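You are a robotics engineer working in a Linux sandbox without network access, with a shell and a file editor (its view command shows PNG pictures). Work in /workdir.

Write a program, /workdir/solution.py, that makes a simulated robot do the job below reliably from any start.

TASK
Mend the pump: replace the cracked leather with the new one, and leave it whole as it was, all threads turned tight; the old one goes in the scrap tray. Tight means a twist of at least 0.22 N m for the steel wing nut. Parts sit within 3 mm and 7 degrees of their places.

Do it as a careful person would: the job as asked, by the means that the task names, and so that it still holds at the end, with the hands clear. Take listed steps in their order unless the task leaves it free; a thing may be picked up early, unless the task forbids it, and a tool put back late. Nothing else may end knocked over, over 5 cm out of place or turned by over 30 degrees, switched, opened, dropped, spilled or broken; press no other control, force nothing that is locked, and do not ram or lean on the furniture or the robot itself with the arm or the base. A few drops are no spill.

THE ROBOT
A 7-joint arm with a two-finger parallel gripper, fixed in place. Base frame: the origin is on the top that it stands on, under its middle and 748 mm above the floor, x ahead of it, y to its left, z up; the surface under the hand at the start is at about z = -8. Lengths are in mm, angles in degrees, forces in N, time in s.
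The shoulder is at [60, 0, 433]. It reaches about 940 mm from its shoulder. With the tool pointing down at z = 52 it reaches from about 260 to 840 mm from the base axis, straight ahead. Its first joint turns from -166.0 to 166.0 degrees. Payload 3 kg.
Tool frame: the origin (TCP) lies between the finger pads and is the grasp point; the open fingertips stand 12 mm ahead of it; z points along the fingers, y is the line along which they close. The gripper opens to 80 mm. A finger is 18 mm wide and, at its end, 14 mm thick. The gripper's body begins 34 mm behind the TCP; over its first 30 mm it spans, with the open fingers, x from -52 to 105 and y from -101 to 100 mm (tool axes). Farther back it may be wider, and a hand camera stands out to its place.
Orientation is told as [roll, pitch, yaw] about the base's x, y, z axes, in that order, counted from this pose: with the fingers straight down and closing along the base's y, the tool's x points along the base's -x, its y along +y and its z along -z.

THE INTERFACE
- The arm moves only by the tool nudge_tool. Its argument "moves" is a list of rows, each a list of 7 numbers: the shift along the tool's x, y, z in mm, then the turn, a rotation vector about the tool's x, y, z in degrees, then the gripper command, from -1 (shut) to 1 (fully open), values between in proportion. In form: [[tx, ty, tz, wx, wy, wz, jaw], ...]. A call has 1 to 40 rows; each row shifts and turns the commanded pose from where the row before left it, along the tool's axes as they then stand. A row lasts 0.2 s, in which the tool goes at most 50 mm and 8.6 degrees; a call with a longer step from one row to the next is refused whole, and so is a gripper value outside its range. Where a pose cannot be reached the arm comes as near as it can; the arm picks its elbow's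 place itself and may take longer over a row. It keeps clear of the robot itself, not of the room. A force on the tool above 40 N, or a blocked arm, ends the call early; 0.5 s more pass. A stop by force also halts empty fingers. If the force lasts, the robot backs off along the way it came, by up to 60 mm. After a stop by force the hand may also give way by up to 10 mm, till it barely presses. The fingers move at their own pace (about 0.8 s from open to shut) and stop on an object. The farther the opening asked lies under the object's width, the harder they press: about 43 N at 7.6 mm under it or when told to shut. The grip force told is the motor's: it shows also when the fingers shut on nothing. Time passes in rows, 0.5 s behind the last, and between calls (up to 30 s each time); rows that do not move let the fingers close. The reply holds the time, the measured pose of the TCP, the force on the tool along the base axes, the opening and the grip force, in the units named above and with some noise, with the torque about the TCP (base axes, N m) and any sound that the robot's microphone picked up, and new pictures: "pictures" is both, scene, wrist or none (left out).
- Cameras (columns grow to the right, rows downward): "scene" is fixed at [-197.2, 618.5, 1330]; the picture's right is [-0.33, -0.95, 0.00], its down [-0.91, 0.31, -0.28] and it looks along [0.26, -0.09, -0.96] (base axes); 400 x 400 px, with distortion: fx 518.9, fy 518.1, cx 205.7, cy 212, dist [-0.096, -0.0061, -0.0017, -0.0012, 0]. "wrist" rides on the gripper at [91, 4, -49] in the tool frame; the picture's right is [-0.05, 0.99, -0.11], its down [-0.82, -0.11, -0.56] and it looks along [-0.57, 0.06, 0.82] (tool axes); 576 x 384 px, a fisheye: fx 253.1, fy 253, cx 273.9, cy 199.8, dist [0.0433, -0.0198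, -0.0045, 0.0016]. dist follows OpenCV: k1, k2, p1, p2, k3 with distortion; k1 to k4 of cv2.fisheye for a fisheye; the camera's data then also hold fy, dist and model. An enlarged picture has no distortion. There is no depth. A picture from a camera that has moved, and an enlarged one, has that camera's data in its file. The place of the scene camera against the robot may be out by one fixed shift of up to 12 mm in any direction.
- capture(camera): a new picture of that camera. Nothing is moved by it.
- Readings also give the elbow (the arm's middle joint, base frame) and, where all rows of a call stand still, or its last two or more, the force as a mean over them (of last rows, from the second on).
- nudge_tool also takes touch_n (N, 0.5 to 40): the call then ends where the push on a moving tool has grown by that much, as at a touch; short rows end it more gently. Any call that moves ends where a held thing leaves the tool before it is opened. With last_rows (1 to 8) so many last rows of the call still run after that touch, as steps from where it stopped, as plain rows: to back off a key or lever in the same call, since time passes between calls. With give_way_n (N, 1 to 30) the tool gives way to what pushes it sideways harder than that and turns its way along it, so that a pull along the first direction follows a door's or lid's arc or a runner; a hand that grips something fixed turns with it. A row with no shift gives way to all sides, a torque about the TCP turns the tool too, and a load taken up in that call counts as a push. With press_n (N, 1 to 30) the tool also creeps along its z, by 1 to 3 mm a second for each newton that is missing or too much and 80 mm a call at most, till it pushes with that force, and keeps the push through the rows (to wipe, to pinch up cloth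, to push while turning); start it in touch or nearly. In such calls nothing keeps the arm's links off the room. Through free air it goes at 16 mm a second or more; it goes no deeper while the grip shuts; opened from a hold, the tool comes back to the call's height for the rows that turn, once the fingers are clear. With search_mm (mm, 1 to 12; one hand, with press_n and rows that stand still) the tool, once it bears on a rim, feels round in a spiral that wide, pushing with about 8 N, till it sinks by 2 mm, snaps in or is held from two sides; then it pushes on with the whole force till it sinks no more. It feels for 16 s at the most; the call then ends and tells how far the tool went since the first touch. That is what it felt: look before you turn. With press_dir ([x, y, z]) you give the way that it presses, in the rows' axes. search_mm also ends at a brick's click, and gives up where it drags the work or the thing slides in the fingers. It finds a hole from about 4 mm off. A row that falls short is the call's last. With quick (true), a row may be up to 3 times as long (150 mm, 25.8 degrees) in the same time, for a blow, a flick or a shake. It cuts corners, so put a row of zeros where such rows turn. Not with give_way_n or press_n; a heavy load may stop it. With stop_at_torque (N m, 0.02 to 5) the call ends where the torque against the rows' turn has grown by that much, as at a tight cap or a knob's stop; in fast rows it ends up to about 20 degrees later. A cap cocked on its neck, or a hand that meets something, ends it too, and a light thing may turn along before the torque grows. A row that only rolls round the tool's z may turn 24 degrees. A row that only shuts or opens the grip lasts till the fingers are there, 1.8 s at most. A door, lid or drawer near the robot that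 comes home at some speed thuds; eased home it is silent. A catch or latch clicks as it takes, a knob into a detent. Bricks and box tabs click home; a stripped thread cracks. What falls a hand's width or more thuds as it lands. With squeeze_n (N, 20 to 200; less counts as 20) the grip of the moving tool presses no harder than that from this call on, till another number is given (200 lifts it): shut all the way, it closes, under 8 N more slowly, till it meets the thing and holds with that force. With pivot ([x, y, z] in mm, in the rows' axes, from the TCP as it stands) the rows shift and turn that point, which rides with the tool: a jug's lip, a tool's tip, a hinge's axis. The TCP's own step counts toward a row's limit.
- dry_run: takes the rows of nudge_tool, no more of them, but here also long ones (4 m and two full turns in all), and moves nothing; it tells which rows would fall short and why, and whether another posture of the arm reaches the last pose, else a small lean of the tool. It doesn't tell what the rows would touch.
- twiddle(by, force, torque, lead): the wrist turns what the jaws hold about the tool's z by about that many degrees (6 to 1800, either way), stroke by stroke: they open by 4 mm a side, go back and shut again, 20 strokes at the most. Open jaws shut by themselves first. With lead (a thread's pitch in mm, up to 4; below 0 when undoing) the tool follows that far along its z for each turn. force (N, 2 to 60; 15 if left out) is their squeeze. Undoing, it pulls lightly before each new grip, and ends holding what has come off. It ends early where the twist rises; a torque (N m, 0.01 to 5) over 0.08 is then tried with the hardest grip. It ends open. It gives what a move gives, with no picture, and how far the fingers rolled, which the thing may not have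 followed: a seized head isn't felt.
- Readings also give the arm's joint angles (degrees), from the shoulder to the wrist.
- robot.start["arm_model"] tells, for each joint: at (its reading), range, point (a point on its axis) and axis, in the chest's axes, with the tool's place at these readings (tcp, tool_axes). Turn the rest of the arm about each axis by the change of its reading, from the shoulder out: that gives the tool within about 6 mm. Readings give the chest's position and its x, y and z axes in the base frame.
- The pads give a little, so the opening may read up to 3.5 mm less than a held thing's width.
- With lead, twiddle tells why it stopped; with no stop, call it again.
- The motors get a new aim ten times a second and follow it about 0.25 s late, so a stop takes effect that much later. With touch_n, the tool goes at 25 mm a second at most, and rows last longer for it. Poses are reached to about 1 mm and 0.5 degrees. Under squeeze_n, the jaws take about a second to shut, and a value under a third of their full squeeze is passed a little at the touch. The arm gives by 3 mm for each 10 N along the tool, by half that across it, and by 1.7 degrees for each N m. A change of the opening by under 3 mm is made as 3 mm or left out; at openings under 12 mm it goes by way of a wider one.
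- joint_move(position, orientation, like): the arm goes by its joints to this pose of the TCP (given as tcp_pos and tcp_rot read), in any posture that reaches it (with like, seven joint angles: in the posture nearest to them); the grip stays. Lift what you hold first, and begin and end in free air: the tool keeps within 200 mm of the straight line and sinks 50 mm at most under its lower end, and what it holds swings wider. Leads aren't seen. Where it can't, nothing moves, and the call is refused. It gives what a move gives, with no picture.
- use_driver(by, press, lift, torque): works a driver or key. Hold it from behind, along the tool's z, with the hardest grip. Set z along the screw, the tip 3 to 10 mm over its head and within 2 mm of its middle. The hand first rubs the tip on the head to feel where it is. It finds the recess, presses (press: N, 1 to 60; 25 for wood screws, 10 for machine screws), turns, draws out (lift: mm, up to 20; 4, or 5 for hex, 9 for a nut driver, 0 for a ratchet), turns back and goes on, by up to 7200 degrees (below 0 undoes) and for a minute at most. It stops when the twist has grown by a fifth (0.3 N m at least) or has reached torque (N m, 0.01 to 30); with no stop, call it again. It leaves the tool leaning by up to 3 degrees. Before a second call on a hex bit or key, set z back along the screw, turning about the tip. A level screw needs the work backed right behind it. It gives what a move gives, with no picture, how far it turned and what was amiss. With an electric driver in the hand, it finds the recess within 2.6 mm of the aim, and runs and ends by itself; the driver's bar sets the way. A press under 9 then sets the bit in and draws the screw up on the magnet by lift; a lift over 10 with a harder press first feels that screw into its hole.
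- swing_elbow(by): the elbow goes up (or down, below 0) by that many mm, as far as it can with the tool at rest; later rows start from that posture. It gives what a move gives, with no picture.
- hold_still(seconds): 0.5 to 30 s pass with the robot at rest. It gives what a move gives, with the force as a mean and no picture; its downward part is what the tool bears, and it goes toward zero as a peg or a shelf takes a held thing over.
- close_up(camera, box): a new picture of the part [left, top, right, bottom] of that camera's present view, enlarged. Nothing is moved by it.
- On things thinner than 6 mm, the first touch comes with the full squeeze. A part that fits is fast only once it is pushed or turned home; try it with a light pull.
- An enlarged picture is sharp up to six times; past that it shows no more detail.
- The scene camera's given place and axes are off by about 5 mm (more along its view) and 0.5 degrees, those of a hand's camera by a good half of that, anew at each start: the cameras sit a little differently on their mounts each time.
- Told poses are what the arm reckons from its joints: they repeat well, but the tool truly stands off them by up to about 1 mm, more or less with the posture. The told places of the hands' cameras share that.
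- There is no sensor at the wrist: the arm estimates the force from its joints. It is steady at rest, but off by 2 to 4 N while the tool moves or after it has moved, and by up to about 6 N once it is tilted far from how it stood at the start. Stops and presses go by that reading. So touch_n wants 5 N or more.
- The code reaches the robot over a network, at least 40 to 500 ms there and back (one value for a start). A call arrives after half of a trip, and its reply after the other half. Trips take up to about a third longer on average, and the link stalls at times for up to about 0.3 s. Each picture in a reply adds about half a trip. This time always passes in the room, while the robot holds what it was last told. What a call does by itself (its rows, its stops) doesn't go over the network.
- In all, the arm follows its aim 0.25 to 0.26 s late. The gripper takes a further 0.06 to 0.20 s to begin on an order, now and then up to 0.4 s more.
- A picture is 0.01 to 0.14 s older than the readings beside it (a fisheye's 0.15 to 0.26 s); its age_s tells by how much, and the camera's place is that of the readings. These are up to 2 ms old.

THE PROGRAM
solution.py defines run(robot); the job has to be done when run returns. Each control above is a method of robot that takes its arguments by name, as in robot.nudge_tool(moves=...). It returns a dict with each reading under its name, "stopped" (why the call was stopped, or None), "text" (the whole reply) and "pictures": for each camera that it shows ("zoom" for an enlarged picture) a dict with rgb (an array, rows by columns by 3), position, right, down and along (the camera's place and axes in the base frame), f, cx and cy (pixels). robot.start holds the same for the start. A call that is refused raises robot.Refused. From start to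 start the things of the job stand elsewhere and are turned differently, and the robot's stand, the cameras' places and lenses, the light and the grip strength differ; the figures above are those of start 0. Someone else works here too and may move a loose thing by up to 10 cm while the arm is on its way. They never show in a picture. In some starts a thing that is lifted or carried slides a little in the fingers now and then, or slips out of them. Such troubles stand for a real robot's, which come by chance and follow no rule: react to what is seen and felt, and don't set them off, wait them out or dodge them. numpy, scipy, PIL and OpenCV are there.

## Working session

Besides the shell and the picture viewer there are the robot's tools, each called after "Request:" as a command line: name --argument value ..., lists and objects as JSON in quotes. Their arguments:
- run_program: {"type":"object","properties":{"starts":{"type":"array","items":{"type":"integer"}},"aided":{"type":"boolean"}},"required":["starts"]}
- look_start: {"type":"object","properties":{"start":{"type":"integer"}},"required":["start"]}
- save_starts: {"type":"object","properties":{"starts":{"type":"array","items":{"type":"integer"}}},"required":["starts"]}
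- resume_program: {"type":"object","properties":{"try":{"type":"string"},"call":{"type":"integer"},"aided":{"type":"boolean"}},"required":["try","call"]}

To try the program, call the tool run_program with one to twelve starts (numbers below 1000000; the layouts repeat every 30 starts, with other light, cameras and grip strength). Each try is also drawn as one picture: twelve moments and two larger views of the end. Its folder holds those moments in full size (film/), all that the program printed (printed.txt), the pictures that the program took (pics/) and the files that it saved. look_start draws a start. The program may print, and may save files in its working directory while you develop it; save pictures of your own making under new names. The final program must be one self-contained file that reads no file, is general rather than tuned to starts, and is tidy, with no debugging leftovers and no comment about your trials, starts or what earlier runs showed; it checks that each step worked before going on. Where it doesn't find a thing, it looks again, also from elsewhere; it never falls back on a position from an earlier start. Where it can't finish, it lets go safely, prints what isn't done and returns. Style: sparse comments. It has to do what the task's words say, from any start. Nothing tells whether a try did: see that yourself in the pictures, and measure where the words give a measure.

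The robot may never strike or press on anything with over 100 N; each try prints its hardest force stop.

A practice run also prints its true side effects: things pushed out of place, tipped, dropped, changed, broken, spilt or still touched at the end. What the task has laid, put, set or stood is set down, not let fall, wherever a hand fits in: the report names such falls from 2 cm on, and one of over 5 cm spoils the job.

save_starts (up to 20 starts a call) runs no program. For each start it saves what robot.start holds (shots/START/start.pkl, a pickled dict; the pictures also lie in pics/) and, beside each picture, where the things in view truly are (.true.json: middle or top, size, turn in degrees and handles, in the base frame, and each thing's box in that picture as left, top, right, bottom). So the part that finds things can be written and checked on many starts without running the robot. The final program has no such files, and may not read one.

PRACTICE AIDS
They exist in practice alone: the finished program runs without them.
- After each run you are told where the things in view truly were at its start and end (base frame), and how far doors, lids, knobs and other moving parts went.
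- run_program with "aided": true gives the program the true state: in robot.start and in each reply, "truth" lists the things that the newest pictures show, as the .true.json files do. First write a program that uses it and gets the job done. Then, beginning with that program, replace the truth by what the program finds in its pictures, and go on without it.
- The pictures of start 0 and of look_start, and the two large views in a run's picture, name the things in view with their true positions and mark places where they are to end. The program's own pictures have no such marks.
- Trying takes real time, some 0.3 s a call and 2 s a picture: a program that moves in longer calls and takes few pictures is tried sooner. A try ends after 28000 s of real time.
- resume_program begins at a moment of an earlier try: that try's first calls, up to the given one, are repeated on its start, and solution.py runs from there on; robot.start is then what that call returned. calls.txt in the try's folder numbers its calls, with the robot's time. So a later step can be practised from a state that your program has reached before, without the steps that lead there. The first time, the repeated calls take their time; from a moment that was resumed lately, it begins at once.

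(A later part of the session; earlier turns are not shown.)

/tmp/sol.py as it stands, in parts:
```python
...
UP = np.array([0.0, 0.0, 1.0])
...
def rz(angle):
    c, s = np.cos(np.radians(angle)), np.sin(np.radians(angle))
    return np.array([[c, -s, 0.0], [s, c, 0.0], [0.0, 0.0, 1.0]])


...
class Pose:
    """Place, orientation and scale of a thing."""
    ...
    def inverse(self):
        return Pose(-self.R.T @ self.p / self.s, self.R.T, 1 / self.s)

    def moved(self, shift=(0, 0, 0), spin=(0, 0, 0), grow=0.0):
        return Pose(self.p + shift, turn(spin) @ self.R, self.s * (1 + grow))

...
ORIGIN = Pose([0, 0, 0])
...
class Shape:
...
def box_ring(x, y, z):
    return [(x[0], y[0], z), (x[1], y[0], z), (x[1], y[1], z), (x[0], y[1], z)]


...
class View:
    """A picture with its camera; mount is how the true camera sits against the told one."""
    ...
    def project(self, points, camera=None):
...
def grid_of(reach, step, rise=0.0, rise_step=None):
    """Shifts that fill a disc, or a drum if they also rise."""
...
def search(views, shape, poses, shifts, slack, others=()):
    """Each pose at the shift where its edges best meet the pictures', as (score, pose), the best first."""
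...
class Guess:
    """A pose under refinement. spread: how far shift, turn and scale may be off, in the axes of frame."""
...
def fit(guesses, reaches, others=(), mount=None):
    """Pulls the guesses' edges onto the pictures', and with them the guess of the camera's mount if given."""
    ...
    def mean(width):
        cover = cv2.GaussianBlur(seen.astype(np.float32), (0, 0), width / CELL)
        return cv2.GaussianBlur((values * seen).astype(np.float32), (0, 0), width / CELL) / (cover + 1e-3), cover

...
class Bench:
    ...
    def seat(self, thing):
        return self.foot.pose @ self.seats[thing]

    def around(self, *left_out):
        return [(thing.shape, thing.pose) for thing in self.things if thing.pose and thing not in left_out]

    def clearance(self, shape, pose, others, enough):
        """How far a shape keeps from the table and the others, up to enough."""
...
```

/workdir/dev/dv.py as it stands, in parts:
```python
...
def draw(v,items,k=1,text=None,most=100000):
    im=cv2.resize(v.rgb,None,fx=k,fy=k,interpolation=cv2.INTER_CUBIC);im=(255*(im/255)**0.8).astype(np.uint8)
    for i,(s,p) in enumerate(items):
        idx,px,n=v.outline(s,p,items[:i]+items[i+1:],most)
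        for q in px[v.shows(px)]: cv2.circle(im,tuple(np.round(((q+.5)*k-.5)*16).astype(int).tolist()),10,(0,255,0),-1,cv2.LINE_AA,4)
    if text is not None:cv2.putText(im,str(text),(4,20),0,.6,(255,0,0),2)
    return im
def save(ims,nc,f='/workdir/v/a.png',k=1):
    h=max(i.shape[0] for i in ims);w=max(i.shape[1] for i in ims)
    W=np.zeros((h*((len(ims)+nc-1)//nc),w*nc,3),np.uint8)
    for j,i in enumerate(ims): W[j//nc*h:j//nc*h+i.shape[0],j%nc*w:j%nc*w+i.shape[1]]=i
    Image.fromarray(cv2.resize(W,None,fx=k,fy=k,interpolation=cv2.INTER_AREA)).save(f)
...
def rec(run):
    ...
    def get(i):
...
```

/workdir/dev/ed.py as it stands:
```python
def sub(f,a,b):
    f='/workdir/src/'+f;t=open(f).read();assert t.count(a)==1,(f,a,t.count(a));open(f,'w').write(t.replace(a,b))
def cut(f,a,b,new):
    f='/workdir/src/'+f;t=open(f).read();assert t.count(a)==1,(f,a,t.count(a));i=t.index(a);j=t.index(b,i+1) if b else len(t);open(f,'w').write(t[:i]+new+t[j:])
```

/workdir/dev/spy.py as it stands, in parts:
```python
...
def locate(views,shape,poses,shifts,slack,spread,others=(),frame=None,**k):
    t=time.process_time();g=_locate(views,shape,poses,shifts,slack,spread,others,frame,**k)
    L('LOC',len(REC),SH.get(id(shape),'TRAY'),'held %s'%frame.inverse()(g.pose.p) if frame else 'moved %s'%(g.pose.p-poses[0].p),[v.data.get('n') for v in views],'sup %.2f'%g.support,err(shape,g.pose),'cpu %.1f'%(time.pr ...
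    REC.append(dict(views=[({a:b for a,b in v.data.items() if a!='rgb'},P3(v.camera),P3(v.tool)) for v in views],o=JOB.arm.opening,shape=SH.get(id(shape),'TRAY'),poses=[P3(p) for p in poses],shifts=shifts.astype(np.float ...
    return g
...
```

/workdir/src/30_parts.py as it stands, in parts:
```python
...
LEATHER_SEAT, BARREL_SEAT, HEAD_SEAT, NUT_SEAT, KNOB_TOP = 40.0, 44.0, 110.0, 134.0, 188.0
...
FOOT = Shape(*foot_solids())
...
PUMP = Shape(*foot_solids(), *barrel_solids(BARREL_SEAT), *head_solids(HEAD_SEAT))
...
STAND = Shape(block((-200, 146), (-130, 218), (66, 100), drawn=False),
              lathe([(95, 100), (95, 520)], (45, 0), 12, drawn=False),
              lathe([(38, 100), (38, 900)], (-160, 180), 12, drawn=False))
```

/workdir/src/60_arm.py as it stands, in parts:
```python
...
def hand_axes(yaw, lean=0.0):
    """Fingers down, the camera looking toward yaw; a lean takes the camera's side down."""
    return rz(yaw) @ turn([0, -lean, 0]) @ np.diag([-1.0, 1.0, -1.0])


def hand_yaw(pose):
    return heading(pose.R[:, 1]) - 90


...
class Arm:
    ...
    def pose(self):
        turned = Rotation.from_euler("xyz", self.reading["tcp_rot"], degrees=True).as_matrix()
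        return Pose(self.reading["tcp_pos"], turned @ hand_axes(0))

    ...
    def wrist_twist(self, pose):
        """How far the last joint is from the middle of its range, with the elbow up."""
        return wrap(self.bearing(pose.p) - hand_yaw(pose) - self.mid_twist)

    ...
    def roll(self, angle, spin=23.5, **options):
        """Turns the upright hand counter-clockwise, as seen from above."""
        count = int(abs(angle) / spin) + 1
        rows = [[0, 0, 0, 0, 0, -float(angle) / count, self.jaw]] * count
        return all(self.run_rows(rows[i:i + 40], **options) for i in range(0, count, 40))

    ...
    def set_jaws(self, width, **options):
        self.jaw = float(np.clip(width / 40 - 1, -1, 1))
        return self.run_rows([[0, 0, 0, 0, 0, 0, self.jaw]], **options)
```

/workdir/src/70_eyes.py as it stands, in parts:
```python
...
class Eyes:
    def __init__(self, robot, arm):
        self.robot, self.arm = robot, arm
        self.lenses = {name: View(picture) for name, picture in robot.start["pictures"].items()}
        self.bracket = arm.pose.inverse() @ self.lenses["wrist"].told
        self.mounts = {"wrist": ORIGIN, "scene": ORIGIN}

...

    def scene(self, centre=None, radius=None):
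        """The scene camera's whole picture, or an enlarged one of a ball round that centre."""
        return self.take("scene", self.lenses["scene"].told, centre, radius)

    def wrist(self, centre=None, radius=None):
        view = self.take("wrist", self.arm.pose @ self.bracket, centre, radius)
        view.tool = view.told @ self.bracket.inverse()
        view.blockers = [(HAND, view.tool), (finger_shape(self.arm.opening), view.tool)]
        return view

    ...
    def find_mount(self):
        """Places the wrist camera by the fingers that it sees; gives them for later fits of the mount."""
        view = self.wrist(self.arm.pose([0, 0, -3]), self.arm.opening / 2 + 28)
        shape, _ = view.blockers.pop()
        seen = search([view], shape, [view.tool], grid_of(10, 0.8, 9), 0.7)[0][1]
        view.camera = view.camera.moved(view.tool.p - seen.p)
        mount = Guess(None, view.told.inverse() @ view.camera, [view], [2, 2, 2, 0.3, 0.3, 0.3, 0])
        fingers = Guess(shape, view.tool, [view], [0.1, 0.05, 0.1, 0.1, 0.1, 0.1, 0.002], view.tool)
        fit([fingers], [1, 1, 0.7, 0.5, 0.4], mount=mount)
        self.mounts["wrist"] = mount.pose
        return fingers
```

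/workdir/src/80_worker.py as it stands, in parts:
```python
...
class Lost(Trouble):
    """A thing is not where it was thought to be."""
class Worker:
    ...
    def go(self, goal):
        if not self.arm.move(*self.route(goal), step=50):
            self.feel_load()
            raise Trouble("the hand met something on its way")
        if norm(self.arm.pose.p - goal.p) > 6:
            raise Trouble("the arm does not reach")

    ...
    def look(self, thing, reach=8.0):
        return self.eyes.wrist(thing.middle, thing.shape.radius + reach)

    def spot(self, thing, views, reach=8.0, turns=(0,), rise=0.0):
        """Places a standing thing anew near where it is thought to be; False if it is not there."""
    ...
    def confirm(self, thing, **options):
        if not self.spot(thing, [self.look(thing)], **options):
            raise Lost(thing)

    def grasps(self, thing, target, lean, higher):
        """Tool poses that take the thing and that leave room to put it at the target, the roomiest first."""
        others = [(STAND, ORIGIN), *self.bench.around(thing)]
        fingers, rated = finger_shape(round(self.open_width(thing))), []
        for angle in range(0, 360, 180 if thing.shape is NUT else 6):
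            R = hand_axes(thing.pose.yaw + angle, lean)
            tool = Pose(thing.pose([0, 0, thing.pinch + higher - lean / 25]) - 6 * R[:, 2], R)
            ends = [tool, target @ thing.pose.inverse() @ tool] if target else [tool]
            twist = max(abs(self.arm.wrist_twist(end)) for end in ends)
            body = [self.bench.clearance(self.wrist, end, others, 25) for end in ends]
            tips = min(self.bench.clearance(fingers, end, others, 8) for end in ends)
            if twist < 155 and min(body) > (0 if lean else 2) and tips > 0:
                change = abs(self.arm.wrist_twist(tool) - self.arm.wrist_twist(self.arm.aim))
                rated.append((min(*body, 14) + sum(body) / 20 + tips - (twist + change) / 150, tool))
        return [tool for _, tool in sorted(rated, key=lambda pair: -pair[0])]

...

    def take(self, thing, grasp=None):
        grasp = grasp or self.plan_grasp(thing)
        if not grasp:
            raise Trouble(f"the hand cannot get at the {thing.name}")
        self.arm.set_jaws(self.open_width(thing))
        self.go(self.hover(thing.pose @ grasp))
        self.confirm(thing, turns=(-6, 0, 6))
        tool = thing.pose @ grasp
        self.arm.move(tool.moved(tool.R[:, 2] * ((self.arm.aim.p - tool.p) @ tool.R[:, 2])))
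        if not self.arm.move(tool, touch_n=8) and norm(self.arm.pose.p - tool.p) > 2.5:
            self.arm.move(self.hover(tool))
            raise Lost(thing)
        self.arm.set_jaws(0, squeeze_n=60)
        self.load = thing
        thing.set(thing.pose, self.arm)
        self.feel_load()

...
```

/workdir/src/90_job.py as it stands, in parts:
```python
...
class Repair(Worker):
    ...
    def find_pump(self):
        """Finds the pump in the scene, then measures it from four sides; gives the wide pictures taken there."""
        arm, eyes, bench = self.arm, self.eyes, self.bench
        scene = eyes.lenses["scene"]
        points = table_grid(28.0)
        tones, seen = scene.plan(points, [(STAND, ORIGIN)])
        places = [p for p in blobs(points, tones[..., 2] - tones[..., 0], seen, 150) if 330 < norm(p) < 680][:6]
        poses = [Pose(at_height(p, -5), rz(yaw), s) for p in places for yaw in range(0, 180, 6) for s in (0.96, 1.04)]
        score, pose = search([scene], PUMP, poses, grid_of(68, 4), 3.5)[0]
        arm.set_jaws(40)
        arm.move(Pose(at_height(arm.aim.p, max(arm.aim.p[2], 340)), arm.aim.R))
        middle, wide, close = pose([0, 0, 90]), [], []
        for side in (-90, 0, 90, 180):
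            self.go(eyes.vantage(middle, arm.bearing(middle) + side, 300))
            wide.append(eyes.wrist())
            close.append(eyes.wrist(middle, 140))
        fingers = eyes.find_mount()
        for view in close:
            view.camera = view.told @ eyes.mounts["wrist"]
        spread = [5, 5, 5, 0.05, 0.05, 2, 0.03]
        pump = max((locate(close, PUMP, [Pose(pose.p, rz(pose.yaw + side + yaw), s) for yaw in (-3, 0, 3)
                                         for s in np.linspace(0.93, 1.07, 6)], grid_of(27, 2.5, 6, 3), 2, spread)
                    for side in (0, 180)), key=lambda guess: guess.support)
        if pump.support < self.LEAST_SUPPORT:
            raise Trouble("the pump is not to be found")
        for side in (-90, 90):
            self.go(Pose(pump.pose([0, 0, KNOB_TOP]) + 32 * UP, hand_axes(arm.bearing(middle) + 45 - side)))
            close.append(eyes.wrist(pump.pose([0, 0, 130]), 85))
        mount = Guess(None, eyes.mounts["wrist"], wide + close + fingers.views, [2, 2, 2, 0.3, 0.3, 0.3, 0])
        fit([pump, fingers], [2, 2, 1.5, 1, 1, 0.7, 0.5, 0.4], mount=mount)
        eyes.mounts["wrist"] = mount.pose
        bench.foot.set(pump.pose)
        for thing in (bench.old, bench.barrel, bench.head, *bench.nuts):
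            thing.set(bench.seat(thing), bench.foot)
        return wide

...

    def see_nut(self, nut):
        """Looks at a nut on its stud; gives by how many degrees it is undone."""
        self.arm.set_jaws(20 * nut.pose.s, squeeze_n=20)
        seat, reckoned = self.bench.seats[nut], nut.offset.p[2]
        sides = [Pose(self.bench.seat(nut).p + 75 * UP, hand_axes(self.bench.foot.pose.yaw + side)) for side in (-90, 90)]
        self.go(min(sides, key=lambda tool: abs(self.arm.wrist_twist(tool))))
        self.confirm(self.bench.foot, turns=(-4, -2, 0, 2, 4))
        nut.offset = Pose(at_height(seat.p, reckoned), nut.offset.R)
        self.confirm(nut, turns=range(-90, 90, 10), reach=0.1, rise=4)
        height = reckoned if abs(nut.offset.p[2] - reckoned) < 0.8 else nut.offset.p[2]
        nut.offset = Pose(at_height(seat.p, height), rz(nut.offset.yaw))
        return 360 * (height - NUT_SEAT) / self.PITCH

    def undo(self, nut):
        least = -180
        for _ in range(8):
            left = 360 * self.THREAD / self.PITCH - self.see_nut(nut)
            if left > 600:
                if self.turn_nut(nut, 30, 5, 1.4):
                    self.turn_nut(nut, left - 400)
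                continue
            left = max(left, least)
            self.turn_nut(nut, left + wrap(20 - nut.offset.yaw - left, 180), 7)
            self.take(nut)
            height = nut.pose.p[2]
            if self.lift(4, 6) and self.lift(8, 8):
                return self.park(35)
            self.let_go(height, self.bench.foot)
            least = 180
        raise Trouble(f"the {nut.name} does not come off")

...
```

Request:
run_program --starts '[9,0,10,4]' --aided true

```text
start 9: the program ran to its end; ended at 67 s after 23 calls; force stops 0; side effects: none; picture: runs/022_start9/film.png
truly, at the start (base frame, mm): hand pump foot middle [73.0, -569.0, 70.0], turned 126.0 degrees; new leather middle [-58.0, -284.0, 12.0], turned 128.0 degrees; brass pump barrel middle [85.0, -560.0, 81.0], turned 126.0 degrees; blue pump head middle [101.0, -548.0, 151.0], turned 126.0 degrees; steel wing nut middle [121.0, -610.0, 147.0], turned 126.0 degrees; steel wing nut middle [48.0, -509.0, 147.0], turned 126.0 degrees; scrap top [264.0, -738.0, -5.0], turned 152.0 degrees
truly, at the end (base frame, mm): hand pump foot middle [73.0, -569.0, 70.0], turned 126.0 degrees; new leather middle [-58.0, -284.0, 12.0], turned 128.0 degrees; brass pump barrel middle [85.0, -560.0, 81.0], turned 126.0 degrees; blue pump head middle [101.0, -548.0, 151.0], turned 126.0 degrees; steel wing nut middle [121.0, -610.0, 147.0], turned 126.0 degrees; steel wing nut middle [48.0, -509.0, 147.0], turned 126.0 degrees; scrap top [264.0, -738.0, -5.0], turned 152.0 degrees; hand pump leaflet middle [-162.0, -657.0, 123.0], turned 124.0 degrees; spares board middle [-58.0, -284.0, -4.0], turned 128.0 degrees; scrap tray middle [264.0, -738.0, 6.0], turned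 152.0 degrees
^^^^^^^^^^^^^^^^^^^^^^^
  File "solution.py", line 927, in confirm
    raise Lost(thing)
<run_path>.Lost: <<run_path>.Thing object at 0x7f13ac491d30>

start 0: the program ran to its end; ended at 64 s after 23 calls; force stops 0; side effects: none; picture: runs/022_start0/film.png
truly, at the start (base frame, mm): hand pump foot middle [203.0, 494.0, 60.0], turned -89.0 degrees; new leather middle [172.0, 183.0, 11.0], turned -84.0 degrees; brass pump barrel middle [190.0, 493.0, 70.0], turned -89.0 degrees; blue pump head middle [173.0, 493.0, 130.0], turned -89.0 degrees; steel wing nut middle [189.0, 547.0, 127.0], turned -89.0 degrees; steel wing nut middle [191.0, 440.0, 127.0], turned -89.0 degrees; scrap top [135.0, 694.0, -4.0], turned -51.0 degrees; hand pump leaflet middle [446.0, 431.0, 124.0], turned -93.0 degrees; spares board middle [172.0, 183.0, -4.0], turned -84.0 degrees
truly, at the end (base frame, mm): hand pump foot middle [203.0, 494.0, 60.0], turned -89.0 degrees; new leather middle [172.0, 183.0, 11.0], turned -84.0 degrees; brass pump barrel middle [190.0, 493.0, 70.0], turned -89.0 degrees; blue pump head middle [173.0, 493.0, 130.0], turned -89.0 degrees; steel wing nut middle [189.0, 547.0, 127.0], turned -89.0 degrees; steel wing nut middle [191.0, 440.0, 127.0], turned -89.0 degrees; scrap top [135.0, 694.0, -4.0], turned -51.0 degrees; hand pump leaflet middle [446.0, 431.0, 124.0], turned -93.0 degrees; spares board middle [172.0, 183.0, -4.0], turned -84.0 degrees; scrap tray middle [135.0, 694.0, 6.0], turned -51.0 degrees
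^^^^^^^^^^^^^^^^^^^^^^^
  File "solution.py", line 927, in confirm
    raise Lost(thing)
<run_path>.Lost: <<run_path>.Thing object at 0x7faa19435d30>

start 10: the program ran to its end; ended at 552 s after 339 calls; force stops 0; side effects: none; picture: runs/022_start10/film.png
truly, at the start (base frame, mm): hand pump foot middle [297.0, 414.0, 65.0], turned -133.0 degrees; new leather middle [29.0, 236.0, 14.0], turned -134.0 degrees; brass pump barrel middle [287.0, 423.0, 75.0], turned -133.0 degrees; blue pump head middle [274.0, 435.0, 136.0], turned -133.0 degrees; steel wing nut middle [324.0, 463.0, 133.0], turned -133.0 degrees; steel wing nut middle [249.0, 383.0, 133.0], turned -133.0 degrees; scrap top [416.0, 558.0, -1.0], turned -128.0 degrees; hand pump leaflet middle [404.0, 202.0, 128.0], turned -137.0 degrees
truly, at the end (base frame, mm): hand pump foot middle [297.0, 414.0, 65.0], turned -133.0 degrees; new leather middle [29.0, 236.0, 14.0], turned -134.0 degrees; brass pump barrel middle [270.0, 595.0, 33.0], turned -124.0 degrees; blue pump head middle [59.0, 510.0, 32.0], turned -107.0 degrees; steel wing nut middle [180.0, 580.0, 6.0], turned 84.0 degrees; steel wing nut middle [180.0, 521.0, 6.0], turned 79.0 degrees; cracked leather middle [413.0, 559.0, 10.0], turned -133.0 degrees; scrap top [416.0, 558.0, -1.0], turned -128.0 degrees; spares board middle [29.0, 236.0, 0.0], turned -134.0 degrees; hand pump leaflet middle [404.0, 202.0, 128.0], turned -137.0 degrees
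ution.py", line 965, in take
    raise Trouble(f"the hand cannot get at the {thing.name}")
<run_path>.Trouble: the hand cannot get at the new leather

start 4: the program ran to its end; ended at 57 s after 23 calls; force stops 0; side effects: none; picture: runs/022_start4/film.png
truly, at the start (base frame, mm): hand pump foot middle [389.0, -276.0, 70.0], turned 129.0 degrees; new leather middle [228.0, -21.0, 15.0], turned 130.0 degrees; brass pump barrel middle [400.0, -267.0, 81.0], turned 129.0 degrees; blue pump head middle [414.0, -255.0, 147.0], turned 129.0 degrees; steel wing nut middle [437.0, -312.0, 143.0], turned 129.0 degrees; steel wing nut middle [362.0, -221.0, 143.0], turned 129.0 degrees; scrap top [548.0, -423.0, 0.0], turned 122.0 degrees; hand pump leaflet middle [210.0, -446.0, 128.0], turned 121.0 degrees
truly, at the end (base frame, mm): hand pump foot middle [389.0, -276.0, 70.0], turned 129.0 degrees; new leather middle [228.0, -21.0, 15.0], turned 130.0 degrees; brass pump barrel middle [400.0, -267.0, 81.0], turned 129.0 degrees; blue pump head middle [414.0, -255.0, 147.0], turned 129.0 degrees; steel wing nut middle [437.0, -312.0, 143.0], turned 129.0 degrees; steel wing nut middle [362.0, -221.0, 143.0], turned 129.0 degrees; scrap top [548.0, -423.0, 0.0], turned 122.0 degrees; hand pump leaflet middle [210.0, -446.0, 128.0], turned 121.0 degrees; spares board middle [228.0, -21.0, 0.0], turned 130.0 degrees; scrap tray middle [548.0, -423.0, 11.0], turned 122.0 degrees
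^^^^^^^^^^^^^^^^^^^^^^^
  File "solution.py", line 927, in confirm
    raise Lost(thing)
<run_path>.Lost: <<run_path>.Thing object at 0x7f193ca35d30>
```

```bash
cd /workdir; for s in 9 0 4; do grep LOC runs/022_start$s/log.txt | cut -c1-150; done; grep "LOC\|dry\|plan_grasp new\|stopped" runs/022_start10/log.txt | sed 's/^ *//' | cut -c1-150; cat > dev/show.py <<'E'
from dv import *
ims=[]
for a in sys.argv[1:]:
    run,I=a.split(':');R,get=rec(run)
    for i in I.split(','):
        x=get(int(i.split('.')[0]));v=x.views[int(i.split('.')[1]) if '.' in i else -1]
        ims.append(draw(v,[(x.shape,x.pose)]+[o for o in x.others if 0],text='%s %s %.2f'%(run,i,x.support)) if 0 else None)
        v.blockers=v.blockers+x.others
        ims[-1]=draw(v,[(x.shape,x.pose)],text='%s %s %.2f'%(run,i,x.support))
save(ims,3,k=.75)
E
cd dev; python3 show.py 022_start9:5 022_start0:5 022_start4:5
```

```text
   LOC 0 PUMP moved [-13.   -0.5  -3.3] [5, 8, 11, 14] sup 0.52 err [-0.   0.7  0.5] yaw 0.1 tilt 0.0/0 cpu 1.6
   LOC 1 PUMP moved [-13.   -0.5  -3.3] [5, 8, 11, 14] sup 0.50 err [24.  18.3  0.5] yaw -179.9 tilt 0.0/0 cpu 1.3
  LOC 2 LEAFLET moved [-192.1  165.8    0. ] [4, 7, 10, 13] sup 0.61 err [-0.5 -0.2  1.4] yaw 0.6 tilt 0.0/0 cpu 6.3
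  LOC 3 LEATHER moved [-337.8  469.8   -0.2] [4, 7, 10, 13] sup 0.48 err [ 0.2 -1.2  0.9] yaw -1.8 tilt 0.0/0 cpu 2.5
  LOC 4 TRAY moved [-2.2 -0.  -0. ] [4, 7, 10, 13] sup 0.44 err [0.7 1.2 0.2] yaw -1.0 tilt 0.0/0 cpu 0.3
   LOC 5 FOOT moved [-0.1  0.2 -0. ] [23] sup 0.26 err [-0.2  1.1  1. ] yaw 0.2 tilt 0.0/0 cpu 0.3
   LOC 0 PUMP moved [ 3.   1.5 -5.3] [5, 8, 11, 14] sup 0.37 err [-26.   -0.8  -1.6] yaw -179.9 tilt 0.0/0 cpu 1.6
   LOC 1 PUMP moved [ 3.   1.4 -5.4] [5, 8, 11, 14] sup 0.37 err [ 0.  -0.3 -1.6] yaw 0.1 tilt 0.0/0 cpu 1.2
  LOC 2 LEAFLET moved [  60.7 -247.8   -0. ] [4, 7, 10, 13] sup 0.59 err [ 1.5 -1.2  0.2] yaw -0.0 tilt 0.0/0 cpu 6.5
  LOC 3 LEATHER moved [  41.5 -521.6   -0.1] [4, 7, 10, 13] sup 0.47 err [-0.5  0.4  0.3] yaw -4.8 tilt 0.0/0 cpu 2.6
  LOC 4 TRAY moved [-2.2 -1.8 -0. ] [4, 7, 10, 13] sup 0.42 err [ 0.3 -0.5  0.3] yaw 179.7 tilt 0.0/0 cpu 0.3
   LOC 5 FOOT moved [-0.1  0.1 -0. ] [23] sup 0.29 err [ 0.  -0.3  0.4] yaw 0.0 tilt 0.0/0 cpu 0.3
   LOC 0 PUMP moved [-5.2  9.4  4.4] [5, 8, 11, 14] sup 0.47 err [0.  0.6 3.2] yaw 0.4 tilt 0.0/0 cpu 1.8
   LOC 1 PUMP moved [-5.2  9.4  4.3] [5, 8, 11, 14] sup 0.46 err [21.5 18.3  3.1] yaw -179.6 tilt 0.0/0 cpu 1.3
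  LOC 2 LEAFLET moved [-149.4   85.8   -0. ] [4, 7, 10, 13] sup 0.57 err [-0.4 -1.   0.6] yaw 0.1 tilt 0.0/0 cpu 6.7
  LOC 3 LEATHER moved [-331.1  413.9   -0. ] [4, 7, 10, 13] sup 0.45 err [ 0.9 -0.1  1.6] yaw -0.6 tilt 0.0/0 cpu 2.3
  LOC 4 TRAY moved [-0.5  0.1 -0. ] [4, 7, 10, 13] sup 0.42 err [-0.5  0.1 -0.4] yaw -1.0 tilt 0.0/0 cpu 0.3
   LOC 5 FOOT moved [-0.1 -0.3  0. ] [23] sup 0.29 err [-0.2  0.2  0.9] yaw 0.9 tilt 0.0/0 cpu 0.3
LOC 0 PUMP moved [  0.7 -11.7   2.1] [5, 8, 11, 14] sup 0.47 err [-20.   18.3   1.5] yaw -179.7 tilt 0.0/0 cpu 1.8
LOC 1 PUMP moved [  0.6 -11.6   2.2] [5, 8, 11, 14] sup 0.48 err [-0.7  0.4  1.6] yaw 0.3 tilt 0.0/0 cpu 1.2
LOC 2 LEAFLET moved [-150.6 -218.4   -0. ] [4, 7, 10, 13] sup 0.54 err [ 1.4 -0.8  0. ] yaw 0.2 tilt 0.0/0 cpu 6.4
LOC 3 LEATHER moved [-4.9 -8.1  0.1] [4, 7, 10, 13] sup 0.53 err [1.1 0.9 1.5] yaw 1.3 tilt 0.0/0 cpu 2.3
LOC 4 TRAY moved [-0.9 -2.  -0. ] [4, 7, 10, 13] sup 0.40 err [0.1 0.  0.1] yaw 179.9 tilt 0.0/0 cpu 0.3
LOC 5 FOOT moved [ 0.8  0.5 -0. ] [23] sup 0.33 err [0.1 1.1 0.8] yaw 0.5 tilt 0.0/0 cpu 0.3
LOC 6 NUT moved [-0. -0.  1.] [24] sup 0.32 err [1.3 0.6 1.2] yaw 11.2 tilt 0.0/0 cpu 0.1
LOC 7 FOOT moved [ 0.  -0.5  0. ] [60] sup 0.33 err [0.3 0.7 0.8] yaw 1.3 tilt 0.0/0 cpu 0.3
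LOC 8 NUT moved [-0.  -0.   1.6] [61] sup 0.36 err [ 2.  -0.5  2.6] yaw 3.0 tilt 0.0/0 cpu 0.1
LOC 9 NUT moved [-2.4 -0.5 -0. ] [70] sup 0.76 err [-0.4 -1.1  3.5] yaw 0.1 tilt 0.0/0 cpu 0.1
LOC 10 FOOT moved [ 0.   0.3 -0. ] [79] sup 0.32 err [0.2 0.9 0.8] yaw 0.7 tilt 0.0/0 cpu 0.3
LOC 11 NUT moved [-0.  -0.  -1.5] [80] sup 0.33 err [1.6 0.2 2. ] yaw 1.6 tilt 0.0/0 cpu 0.1
LOC 12 NUT moved [-1.6 -0.9 -0. ] [97] sup 0.77 err [-0.  -0.7  1.2] yaw 0.8 tilt 0.0/0 cpu 0.1
LOC 13 FOOT moved [-0.  -0.5 -0. ] [106] sup 0.31 err [0.3 0.5 0.8] yaw 1.4 tilt 0.0/0 cpu 0.3
LOC 14 NUT moved [-0.  -0.   1.3] [107] sup 0.52 err [ 2.  -0.8  2.5] yaw 2.2 tilt 0.0/0 cpu 0.1
LOC 15 NUT moved [-2.3 -0.8 -0. ] [120] sup 0.79 err [-0.3 -1.6  3.1] yaw 0.6 tilt 0.0/0 cpu 0.1
LOC 16 FOOT moved [ 0.3  0.7 -0. ] [129] sup 0.34 err [0.5 1.  0.8] yaw 0.6 tilt 0.0/0 cpu 0.3
LOC 17 NUT moved [-0.  -0.  -1.7] [130] sup 0.34 err [1.8 0.4 1.4] yaw 7.2 tilt 0.0/0 cpu 0.1
LOC 18 NUT moved [-1.6 -0.9 -0. ] [143] sup 0.78 err [ 0.2 -0.6  1. ] yaw 0.9 tilt 0.0/0 cpu 0.1
LOC 19 FOOT moved [-0.1 -0.1 -0. ] [152] sup 0.33 err [0.3 0.9 0.8] yaw 0.5 tilt 0.0/0 cpu 0.3
LOC 20 NUT moved [-0.  -0.   0.4] [153] sup 0.30 err [1.5 0.4 1.4] yaw 2.8 tilt 0.0/0 cpu 0.1
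LOC 21 NUT moved [-1.4 -2.  -0. ] [166] sup 0.78 err [-0.9 -0.7  1.6] yaw 0.4 tilt 0.0/0 cpu 0.1
LOC 22 NUT held [-0.   0.1 13.7] [174] sup 0.57 err [-0.7 -1.2  1.5] yaw 0.2 tilt 0.3/0 cpu 0.1
LOC 23 NUT held [-0.9  0.1 14.3] [174] sup 0.59 err [-0.6 -0.2  0.9] yaw 0.0 tilt 0.4/0 cpu 0.1
LOC 24 FOOT moved [-0.2  0.1  0. ] [183] sup 0.39 err [0.1 1.  0.8] yaw 0.5 tilt 0.0/0 cpu 0.3
LOC 25 NUT moved [-0.  -0.   0.4] [184] sup 0.51 err [0.5 1.3 0.6] yaw 2.2 tilt 0.0/0 cpu 0.1
LOC 26 FOOT moved [-0.2 -0.   0. ] [228] sup 0.40 err [-0.1  0.9  0.8] yaw 0.4 tilt 0.0/0 cpu 0.3
LOC 27 NUT moved [-0.  -0.   0.4] [229] sup 0.55 err [0.3 1.1 0.4] yaw 2.1 tilt 0.0/0 cpu 0.1
LOC 28 NUT moved [-0.2 -0.4  0. ] [246] sup 0.67 err [0.1 0.8 0.3] yaw 0.2 tilt 0.0/0 cpu 0.1
LOC 29 FOOT moved [-0.  -0.1  0. ] [255] sup 0.39 err [-0.1  0.8  0.8] yaw 0.5 tilt 0.0/0 cpu 0.3
LOC 30 NUT moved [-0.  -0.   0.2] [256] sup 0.62 err [0.2 1.1 0.6] yaw 1.1 tilt 0.0/0 cpu 0.1
LOC 31 NUT moved [-0.  -0.7 -0. ] [269] sup 0.67 err [0.1 0.4 0.9] yaw 1.1 tilt 0.0/0 cpu 0.1
LOC 32 NUT held [-0.   0.  13.2] [277] sup 0.62 err [-0.   0.1  0.9] yaw -0.2 tilt 0.1/0 cpu 0.1
LOC 33 NUT held [-0.8 -0.1 13.7] [277] sup 0.64 err [0.1 0.8 0.4] yaw -0.1 tilt 0.7/0 cpu 0.1
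LOC 34 HEAD moved [-0.2 -0.6  0. ] [288] sup 0.56 err [ 0.1 -0.1  1. ] yaw 0.3 tilt 0.0/0 cpu 0.3
LOC 35 HEAD held [-0.  -0.  64.9] [295] sup 0.57 err [-0.3  0.6  0.4] yaw 0.6 tilt 0.3/1 cpu 0.2
LOC 36 HEAD held [-0.5 -0.2 65. ] [295] sup 0.57 err [-0.1  1.   0.3] yaw 0.6 tilt 0.6/1 cpu 0.1
LOC 37 BARREL moved [ 0.3 -0.2 -0. ] [305] sup 0.66 err [-0.5 -0.5  0.5] yaw 0.5 tilt 0.0/0 cpu 0.1
LOC 38 BARREL held [-0. -0. 68.] [312] sup 0.64 err [-0.1  0.2  0.7] yaw 0.4 tilt 0.5/0 cpu 0.1
LOC 39 BARREL held [-0.8 -0.3 68.7] [312] sup 0.68 err [-0.   1.1 -0. ] yaw 0.4 tilt 0.3/0 cpu 0.1
LOC 40 LEATHER moved [-0.8  0.4  0. ] [322] sup 0.71 err [-0.7  1.1  0.3] yaw 0.5 tilt 0.0/0 cpu 0.1
LOC 41 TRAY moved [-3.3  2.4  0. ] [328] sup 0.33 err [-3.2  2.4  0.1] yaw 179.9 tilt 0.0/0 cpu 0.2
LOC 42 LEATHER held [-0.  -0.  22.4] [330] sup 0.35 err [-0.5  1.5  0.2] yaw 0.5 tilt 0.1/0 cpu 0.1
LOC 43 LEATHER held [-5.  -0.1 23.6] [330] sup 0.41 err [-0.4  4.4 -1.3] yaw -0.1 tilt 11.9/0 cpu 0.1
LOC 44 LEATHER moved [-0.8 -1.  -0. ] [339] sup 0.76 err [ 0.3 -0.1  1.5] yaw 1.3 tilt 0.0/0 cpu 0.1
> plan_grasp new leather
> plan_grasp new leather
```

View /workdir/v/a.png

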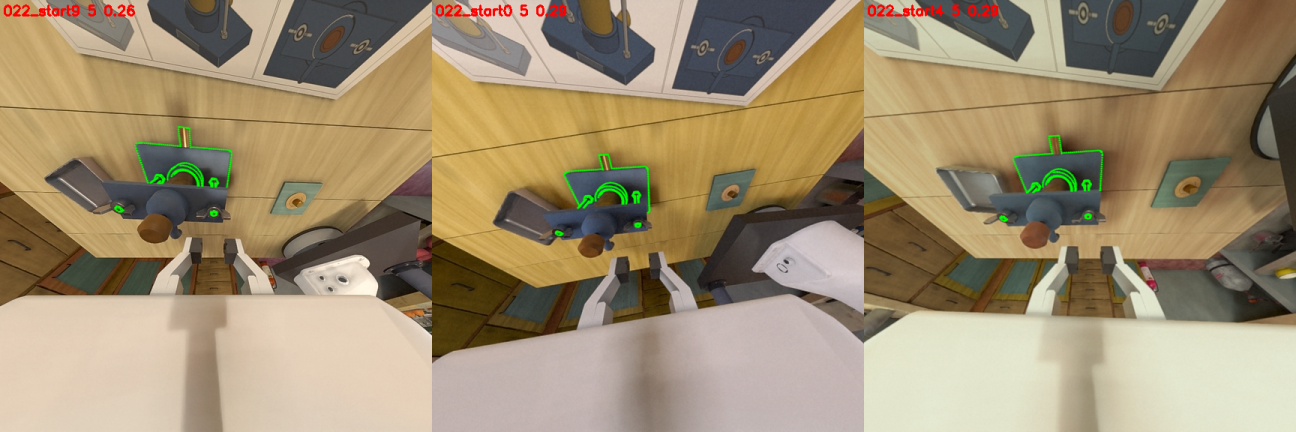

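```bash
cd /workdir/dev && python3 - <<'E'
from ed import *
f='70_eyes.py'
cut(f,'    def take(','        view.tool = ','''    def scene(self):
        return View(self.robot.capture(camera="scene")["pictures"]["scene"])

    def box_round(self, points, margin):
        """The part of the wrist camera's view whose enlargement shows the points with that margin."""
        camera = self.arm.pose @ self.bracket @ self.mount
        points = camera.inverse()(points)
        flat = (points[:, :2] / points[:, 2:].clip(20)).clip(-0.9, 0.9)
        half = np.clip(np.ptp(flat, axis=0).max() / 2 + margin / max(points[:, 2].mean(), 20), 0.17, 0.9)
        middle = ((flat.min(0) + flat.max(0)) / 2).clip(half - 1, 1 - half)
        corners = self.lens.project(box_ring(*(middle[:, None] + [-half, half]), 1.0), ORIGIN)
        return np.sort(corners, 0)[1:3].clip(0, self.lens.size).ravel().astype(int).tolist()

    def wrist(self, points=None, margin=0.0):
        """The wrist camera's whole picture, or an enlarged one of these points."""
        if points is None:
            picture = self.robot.capture(camera="wrist")["pictures"]["wrist"]
        else:
            picture = self.robot.close_up(camera="wrist", box=self.box_round(points, margin))["pictures"]["zoom"]
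        view = View(picture, self.mount)
''')
cut(f,'        self.lenses =','    def scene(','''        self.lens = View(robot.start["pictures"]["wrist"])
        self.bracket = arm.pose.inverse() @ self.lens.told
        self.mount = ORIGIN

''')
sub(f,'self.wrist(self.arm.pose([0, 0, -3]), self.arm.opening / 2 + 28)','self.wrist(self.arm.pose([[0, 0, -3]]), self.arm.opening / 2 + 30)')
sub(f,'self.mounts["wrist"] = mount.pose','self.mount = mount.pose')
f='80_worker.py'
sub(f,'return self.eyes.wrist(thing.middle, thing.shape.radius + reach)','return self.eyes.wrist(thing.pose(thing.shape.probes), reach + 4)')
cut(f,'        others = [(STAND, ORIGIN), *self.bench.around(thing)]\n        fingers','        fingers,','        others = self.bench.around(thing)\n')
cut(f,'            if twist < 155','        return [tool for','''            stand = self.bench.clearance(self.wrist, tool, [(STAND, ORIGIN)], 30)
            if twist < 155 and min(body) > 2 and tips > 0 and stand > -6:
                change = abs(self.arm.wrist_twist(tool) - self.arm.wrist_twist(self.arm.aim))
                rated.append((min(*body, 14) + sum(body) / 20 + tips + stand / 2 - (twist + change) / 150, tool))
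''')
f='30_parts.py'
sub(f,'TRAY = ','PIPES = Shape(FOOT.solids[2], *PUMP.solids[-3:])\nTRAY = ')
f='90_job.py'
t=open('/workdir/src/'+f).read().replace('eyes.mounts["wrist"]','eyes.mount').replace('eyes.lenses["scene"]','eyes.scene()');open('/workdir/src/'+f,'w').write(t)
sub(f,'eyes.wrist(middle, 140)','eyes.wrist(pose(PUMP.probes), 25)')
cut(f,'        pump = max((locate','        if pump.support','''        poses = [Pose(pose.p, rz(pose.yaw + yaw), s) for yaw in range(-4, 5, 2) for s in np.linspace(0.93, 1.07, 6)]
        pump = locate(close, PUMP, poses, grid_of(27, 2.5, 6, 3), 2, spread, tries=3)
''')
sub(f,'eyes.wrist(pump.pose([0, 0, 130]), 85)','eyes.wrist(pump.pose(PUMP.probes))')
sub(f,'''        fit([pump, fingers], [2, 2, 1.5, 1, 1, 0.7, 0.5, 0.4], mount=mount)
''','''        fit([pump, fingers], [2, 2, 1.5, 1, 1], mount=mount)
        sides = [pump.pose, pump.pose.moved(spin=180 * UP)]
        pump = Guess(PUMP, search(close, PIPES, sides, grid_of(0, 1), 0.8, [(PUMP, pump.pose)])[0][1], close, spread)
        fit([pump, fingers], [1, 0.7, 0.5, 0.4], mount=mount)
''')
cut(f,'    def see_nut(','    def undo(','''    def see_nut(self, nut):
        """Looks at a nut on its stud from two sides; gives by how many degrees it is undone."""
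        arm, foot, reckoned = self.arm, self.bench.foot, nut.offset.p[2]
        arm.set_jaws(20 * nut.pose.s, squeeze_n=20)
        self.go(Pose(self.bench.seat(nut).p + 70 * UP, hand_axes(hand_yaw(arm.aim))))
        self.confirm(foot, turns=range(-6, 7, 2))
        views = [self.look(nut)]
        arm.roll(np.copysign(150, arm.wrist_twist(arm.aim)))
        if not self.spot(nut, [*views, self.look(nut)], 3, range(-90, 90, 8), rise=4):
            raise Lost(nut)
        if abs(nut.offset.p[2] - reckoned) < 0.6:
            nut.offset.p[2] = reckoned
        return 360 * (nut.offset.p[2] - NUT_SEAT) / self.PITCH

''')
E
cat > t6.py <<'E'
from dv import *
for r in('022_start9','022_start0','022_start4','022_start10'):
    R,get=rec(r);x=get(0);p=get(5).poses[0]
    m=get(5).views[0];mount=m.told.inverse()@m.camera
    for v in x.views:v.camera=v.told@mount
    for q in(p,p.moved(spin=180*UP)):
        print(r,[(round(float(s),2),round(h.yaw)) for s,h in search(x.views,PIPES,[p,p.moved(spin=180*UP)],grid_of(0,1),.8,[(PUMP,q)])])
E
python3 t6.py; cd ..; ./build.sh dev/spy.py
```

```text
022_start9 [(0.01, -58), (-0.04, 122)]
022_start9 [(0.01, -58), (-0.04, 122)]
022_start0 [(0.02, 87), (0.01, -93)]
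022_start0 [(0.02, 87), (0.01, -93)]
022_start4 [(0.0, -55), (-0.01, 125)]
022_start4 [(0.0, -55), (-0.01, 125)]
022_start10 [(0.01, -137), (0.01, 43)]
022_start10 [(0.02, -137), (0.01, 43)]
 1326  7171 65359 solution.py
```

```bash
cd /workdir/dev && sed -i 's/get(5).poses\[0\]/get(5).poses[2]/' t6.py && python3 t6.py
```

```text
022_start9 [(0.24, 126), (0.01, -54)]
022_start9 [(0.24, 126), (0.01, -54)]
022_start0 [(0.26, -89), (0.02, 91)]
022_start0 [(0.26, -89), (0.02, 91)]
022_start4 [(0.26, 129), (-0.01, -51)]
022_start4 [(0.26, 129), (-0.01, -51)]
022_start10 [(0.27, -133), (0.01, 47)]
022_start10 [(0.27, -133), (0.01, 47)]
```

Request:
run_program --starts '[9,0,10,4]' --aided true

```text
start 9: the program ran to its end; ended at 561 s after 284 calls; force stops 0; side effects: pp worn is still touched; picture: runs/023_start9/film.png
truly, at the start (base frame, mm): hand pump foot middle [73.0, -569.0, 70.0], turned 126.0 degrees; new leather middle [-58.0, -284.0, 12.0], turned 128.0 degrees; brass pump barrel middle [85.0, -560.0, 81.0], turned 126.0 degrees; blue pump head middle [101.0, -548.0, 151.0], turned 126.0 degrees; steel wing nut middle [121.0, -610.0, 147.0], turned 126.0 degrees; steel wing nut middle [48.0, -509.0, 147.0], turned 126.0 degrees; scrap top [264.0, -738.0, -5.0], turned 152.0 degrees
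truly, at the end (base frame, mm): hand pump foot middle [73.0, -569.0, 70.0], turned 126.0 degrees; new leather middle [-58.0, -284.0, 12.0], turned 128.0 degrees; brass pump barrel middle [255.0, -559.0, 34.0], turned 143.0 degrees; blue pump head middle [324.0, -438.0, 33.0], turned 153.0 degrees; steel wing nut middle [211.0, -410.0, 3.0], turned -24.0 degrees; steel wing nut middle [210.0, -470.0, 3.0], turned -19.0 degrees; cracked leather middle [264.0, -737.0, 105.0], turned 124.0 degrees; scrap top [264.0, -738.0, -5.0], turned 152.0 degrees; scrap tray middle [264.0, -738.0, 6.0], turned 152.0 degrees; hand pump leaflet middle [-162.0, -657.0, 123.0], turned 124.0 degrees
~~~~~~~~~~~^^^^^^^^^^^^
  File "solution.py", line 932, in confirm
    raise Lost(thing)
<run_path>.Lost: <<run_path>.Thing object at 0x7f2dd430c380>

start 0: the program ran to its end; ended at 580 s after 307 calls; force stops 0; side effects: pp leather is still touched; picture: runs/023_start0/film.png
truly, at the start (base frame, mm): hand pump foot middle [203.0, 494.0, 60.0], turned -89.0 degrees; new leather middle [172.0, 183.0, 11.0], turned -84.0 degrees; brass pump barrel middle [190.0, 493.0, 70.0], turned -89.0 degrees; blue pump head middle [173.0, 493.0, 130.0], turned -89.0 degrees; steel wing nut middle [189.0, 547.0, 127.0], turned -89.0 degrees; steel wing nut middle [191.0, 440.0, 127.0], turned -89.0 degrees; scrap top [135.0, 694.0, -4.0], turned -51.0 degrees; hand pump leaflet middle [446.0, 431.0, 124.0], turned -93.0 degrees; spares board middle [172.0, 183.0, -4.0], turned -84.0 degrees
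truly, at the end (base frame, mm): hand pump foot middle [203.0, 494.0, 60.0], turned -89.0 degrees; new leather middle [191.0, 184.0, 46.0], turned -85.0 degrees; brass pump barrel middle [-31.0, 401.0, 29.0], turned -61.0 degrees; blue pump head middle [-45.0, 558.0, 28.0], turned -65.0 degrees; steel wing nut middle [45.0, 430.0, 2.0], turned 126.0 degrees; steel wing nut middle [44.0, 491.0, 2.0], turned 131.0 degrees; cracked leather middle [136.0, 690.0, 6.0], turned -88.0 degrees; scrap top [135.0, 694.0, -4.0], turned -51.0 degrees; spares board middle [172.0, 183.0, -4.0], turned -84.0 degrees; hand pump leaflet middle [446.0, 431.0, 124.0], turned -93.0 degrees
tion.py", line 1053, in park
    raise Trouble(f"there is no room for the {self.load.name}")
<run_path>.Trouble: there is no room for the new leather

start 10: the program ran to its end; ended at 486 s after 299 calls; force stops 0; side effects: none; picture: runs/023_start10/film.png
truly, at the start (base frame, mm): hand pump foot middle [297.0, 414.0, 65.0], turned -133.0 degrees; new leather middle [29.0, 236.0, 14.0], turned -134.0 degrees; brass pump barrel middle [287.0, 423.0, 75.0], turned -133.0 degrees; blue pump head middle [274.0, 435.0, 136.0], turned -133.0 degrees; steel wing nut middle [324.0, 463.0, 133.0], turned -133.0 degrees; steel wing nut middle [249.0, 383.0, 133.0], turned -133.0 degrees; scrap top [416.0, 558.0, -1.0], turned -128.0 degrees; hand pump leaflet middle [404.0, 202.0, 128.0], turned -137.0 degrees
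truly, at the end (base frame, mm): hand pump foot middle [297.0, 414.0, 65.0], turned -133.0 degrees; new leather middle [29.0, 236.0, 14.0], turned -134.0 degrees; brass pump barrel middle [271.0, 595.0, 33.0], turned -124.0 degrees; blue pump head middle [59.0, 524.0, 32.0], turned -106.0 degrees; steel wing nut middle [180.0, 580.0, 6.0], turned 85.0 degrees; steel wing nut middle [240.0, 530.0, 6.0], turned 88.0 degrees; cracked leather middle [413.0, 560.0, 10.0], turned -132.0 degrees; scrap top [416.0, 558.0, -1.0], turned -128.0 degrees; spares board middle [29.0, 236.0, 0.0], turned -134.0 degrees; hand pump leaflet middle [404.0, 202.0, 128.0], turned -137.0 degrees
ution.py", line 971, in take
    raise Trouble(f"the hand cannot get at the {thing.name}")
<run_path>.Trouble: the hand cannot get at the new leather

start 4: the program ran to its end; ended at 890 s after 518 calls; force stops 0; side effects: pp nut is still touched; picture: runs/023_start4/film.png
truly, at the start (base frame, mm): hand pump foot middle [389.0, -276.0, 70.0], turned 129.0 degrees; new leather middle [228.0, -21.0, 15.0], turned 130.0 degrees; brass pump barrel middle [400.0, -267.0, 81.0], turned 129.0 degrees; blue pump head middle [414.0, -255.0, 147.0], turned 129.0 degrees; steel wing nut middle [437.0, -312.0, 143.0], turned 129.0 degrees; steel wing nut middle [362.0, -221.0, 143.0], turned 129.0 degrees; scrap top [548.0, -423.0, 0.0], turned 122.0 degrees; hand pump leaflet middle [210.0, -446.0, 128.0], turned 121.0 degrees
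truly, at the end (base frame, mm): hand pump foot middle [388.0, -276.0, 70.0], turned 130.0 degrees; blue pump head middle [414.0, -255.0, 147.0], turned 129.0 degrees; steel wing nut middle [569.0, -171.0, 7.0], turned -11.0 degrees; steel wing nut middle [362.0, -223.0, 161.0], turned 152.0 degrees; cracked leather middle [546.0, -422.0, 11.0], turned 131.0 degrees; scrap top [548.0, -423.0, 0.0], turned 122.0 degrees; hand pump leaflet middle [210.0, -446.0, 128.0], turned 121.0 degrees; spares board middle [228.0, -21.0, 0.0], turned 130.0 degrees; scrap tray middle [548.0, -423.0, 11.0], turned 122.0 degrees
e 1070, in insert
    raise Trouble(f"the {thing.name} does not go into its place")
<run_path>.Trouble: the first wing nut does not go into its place
```

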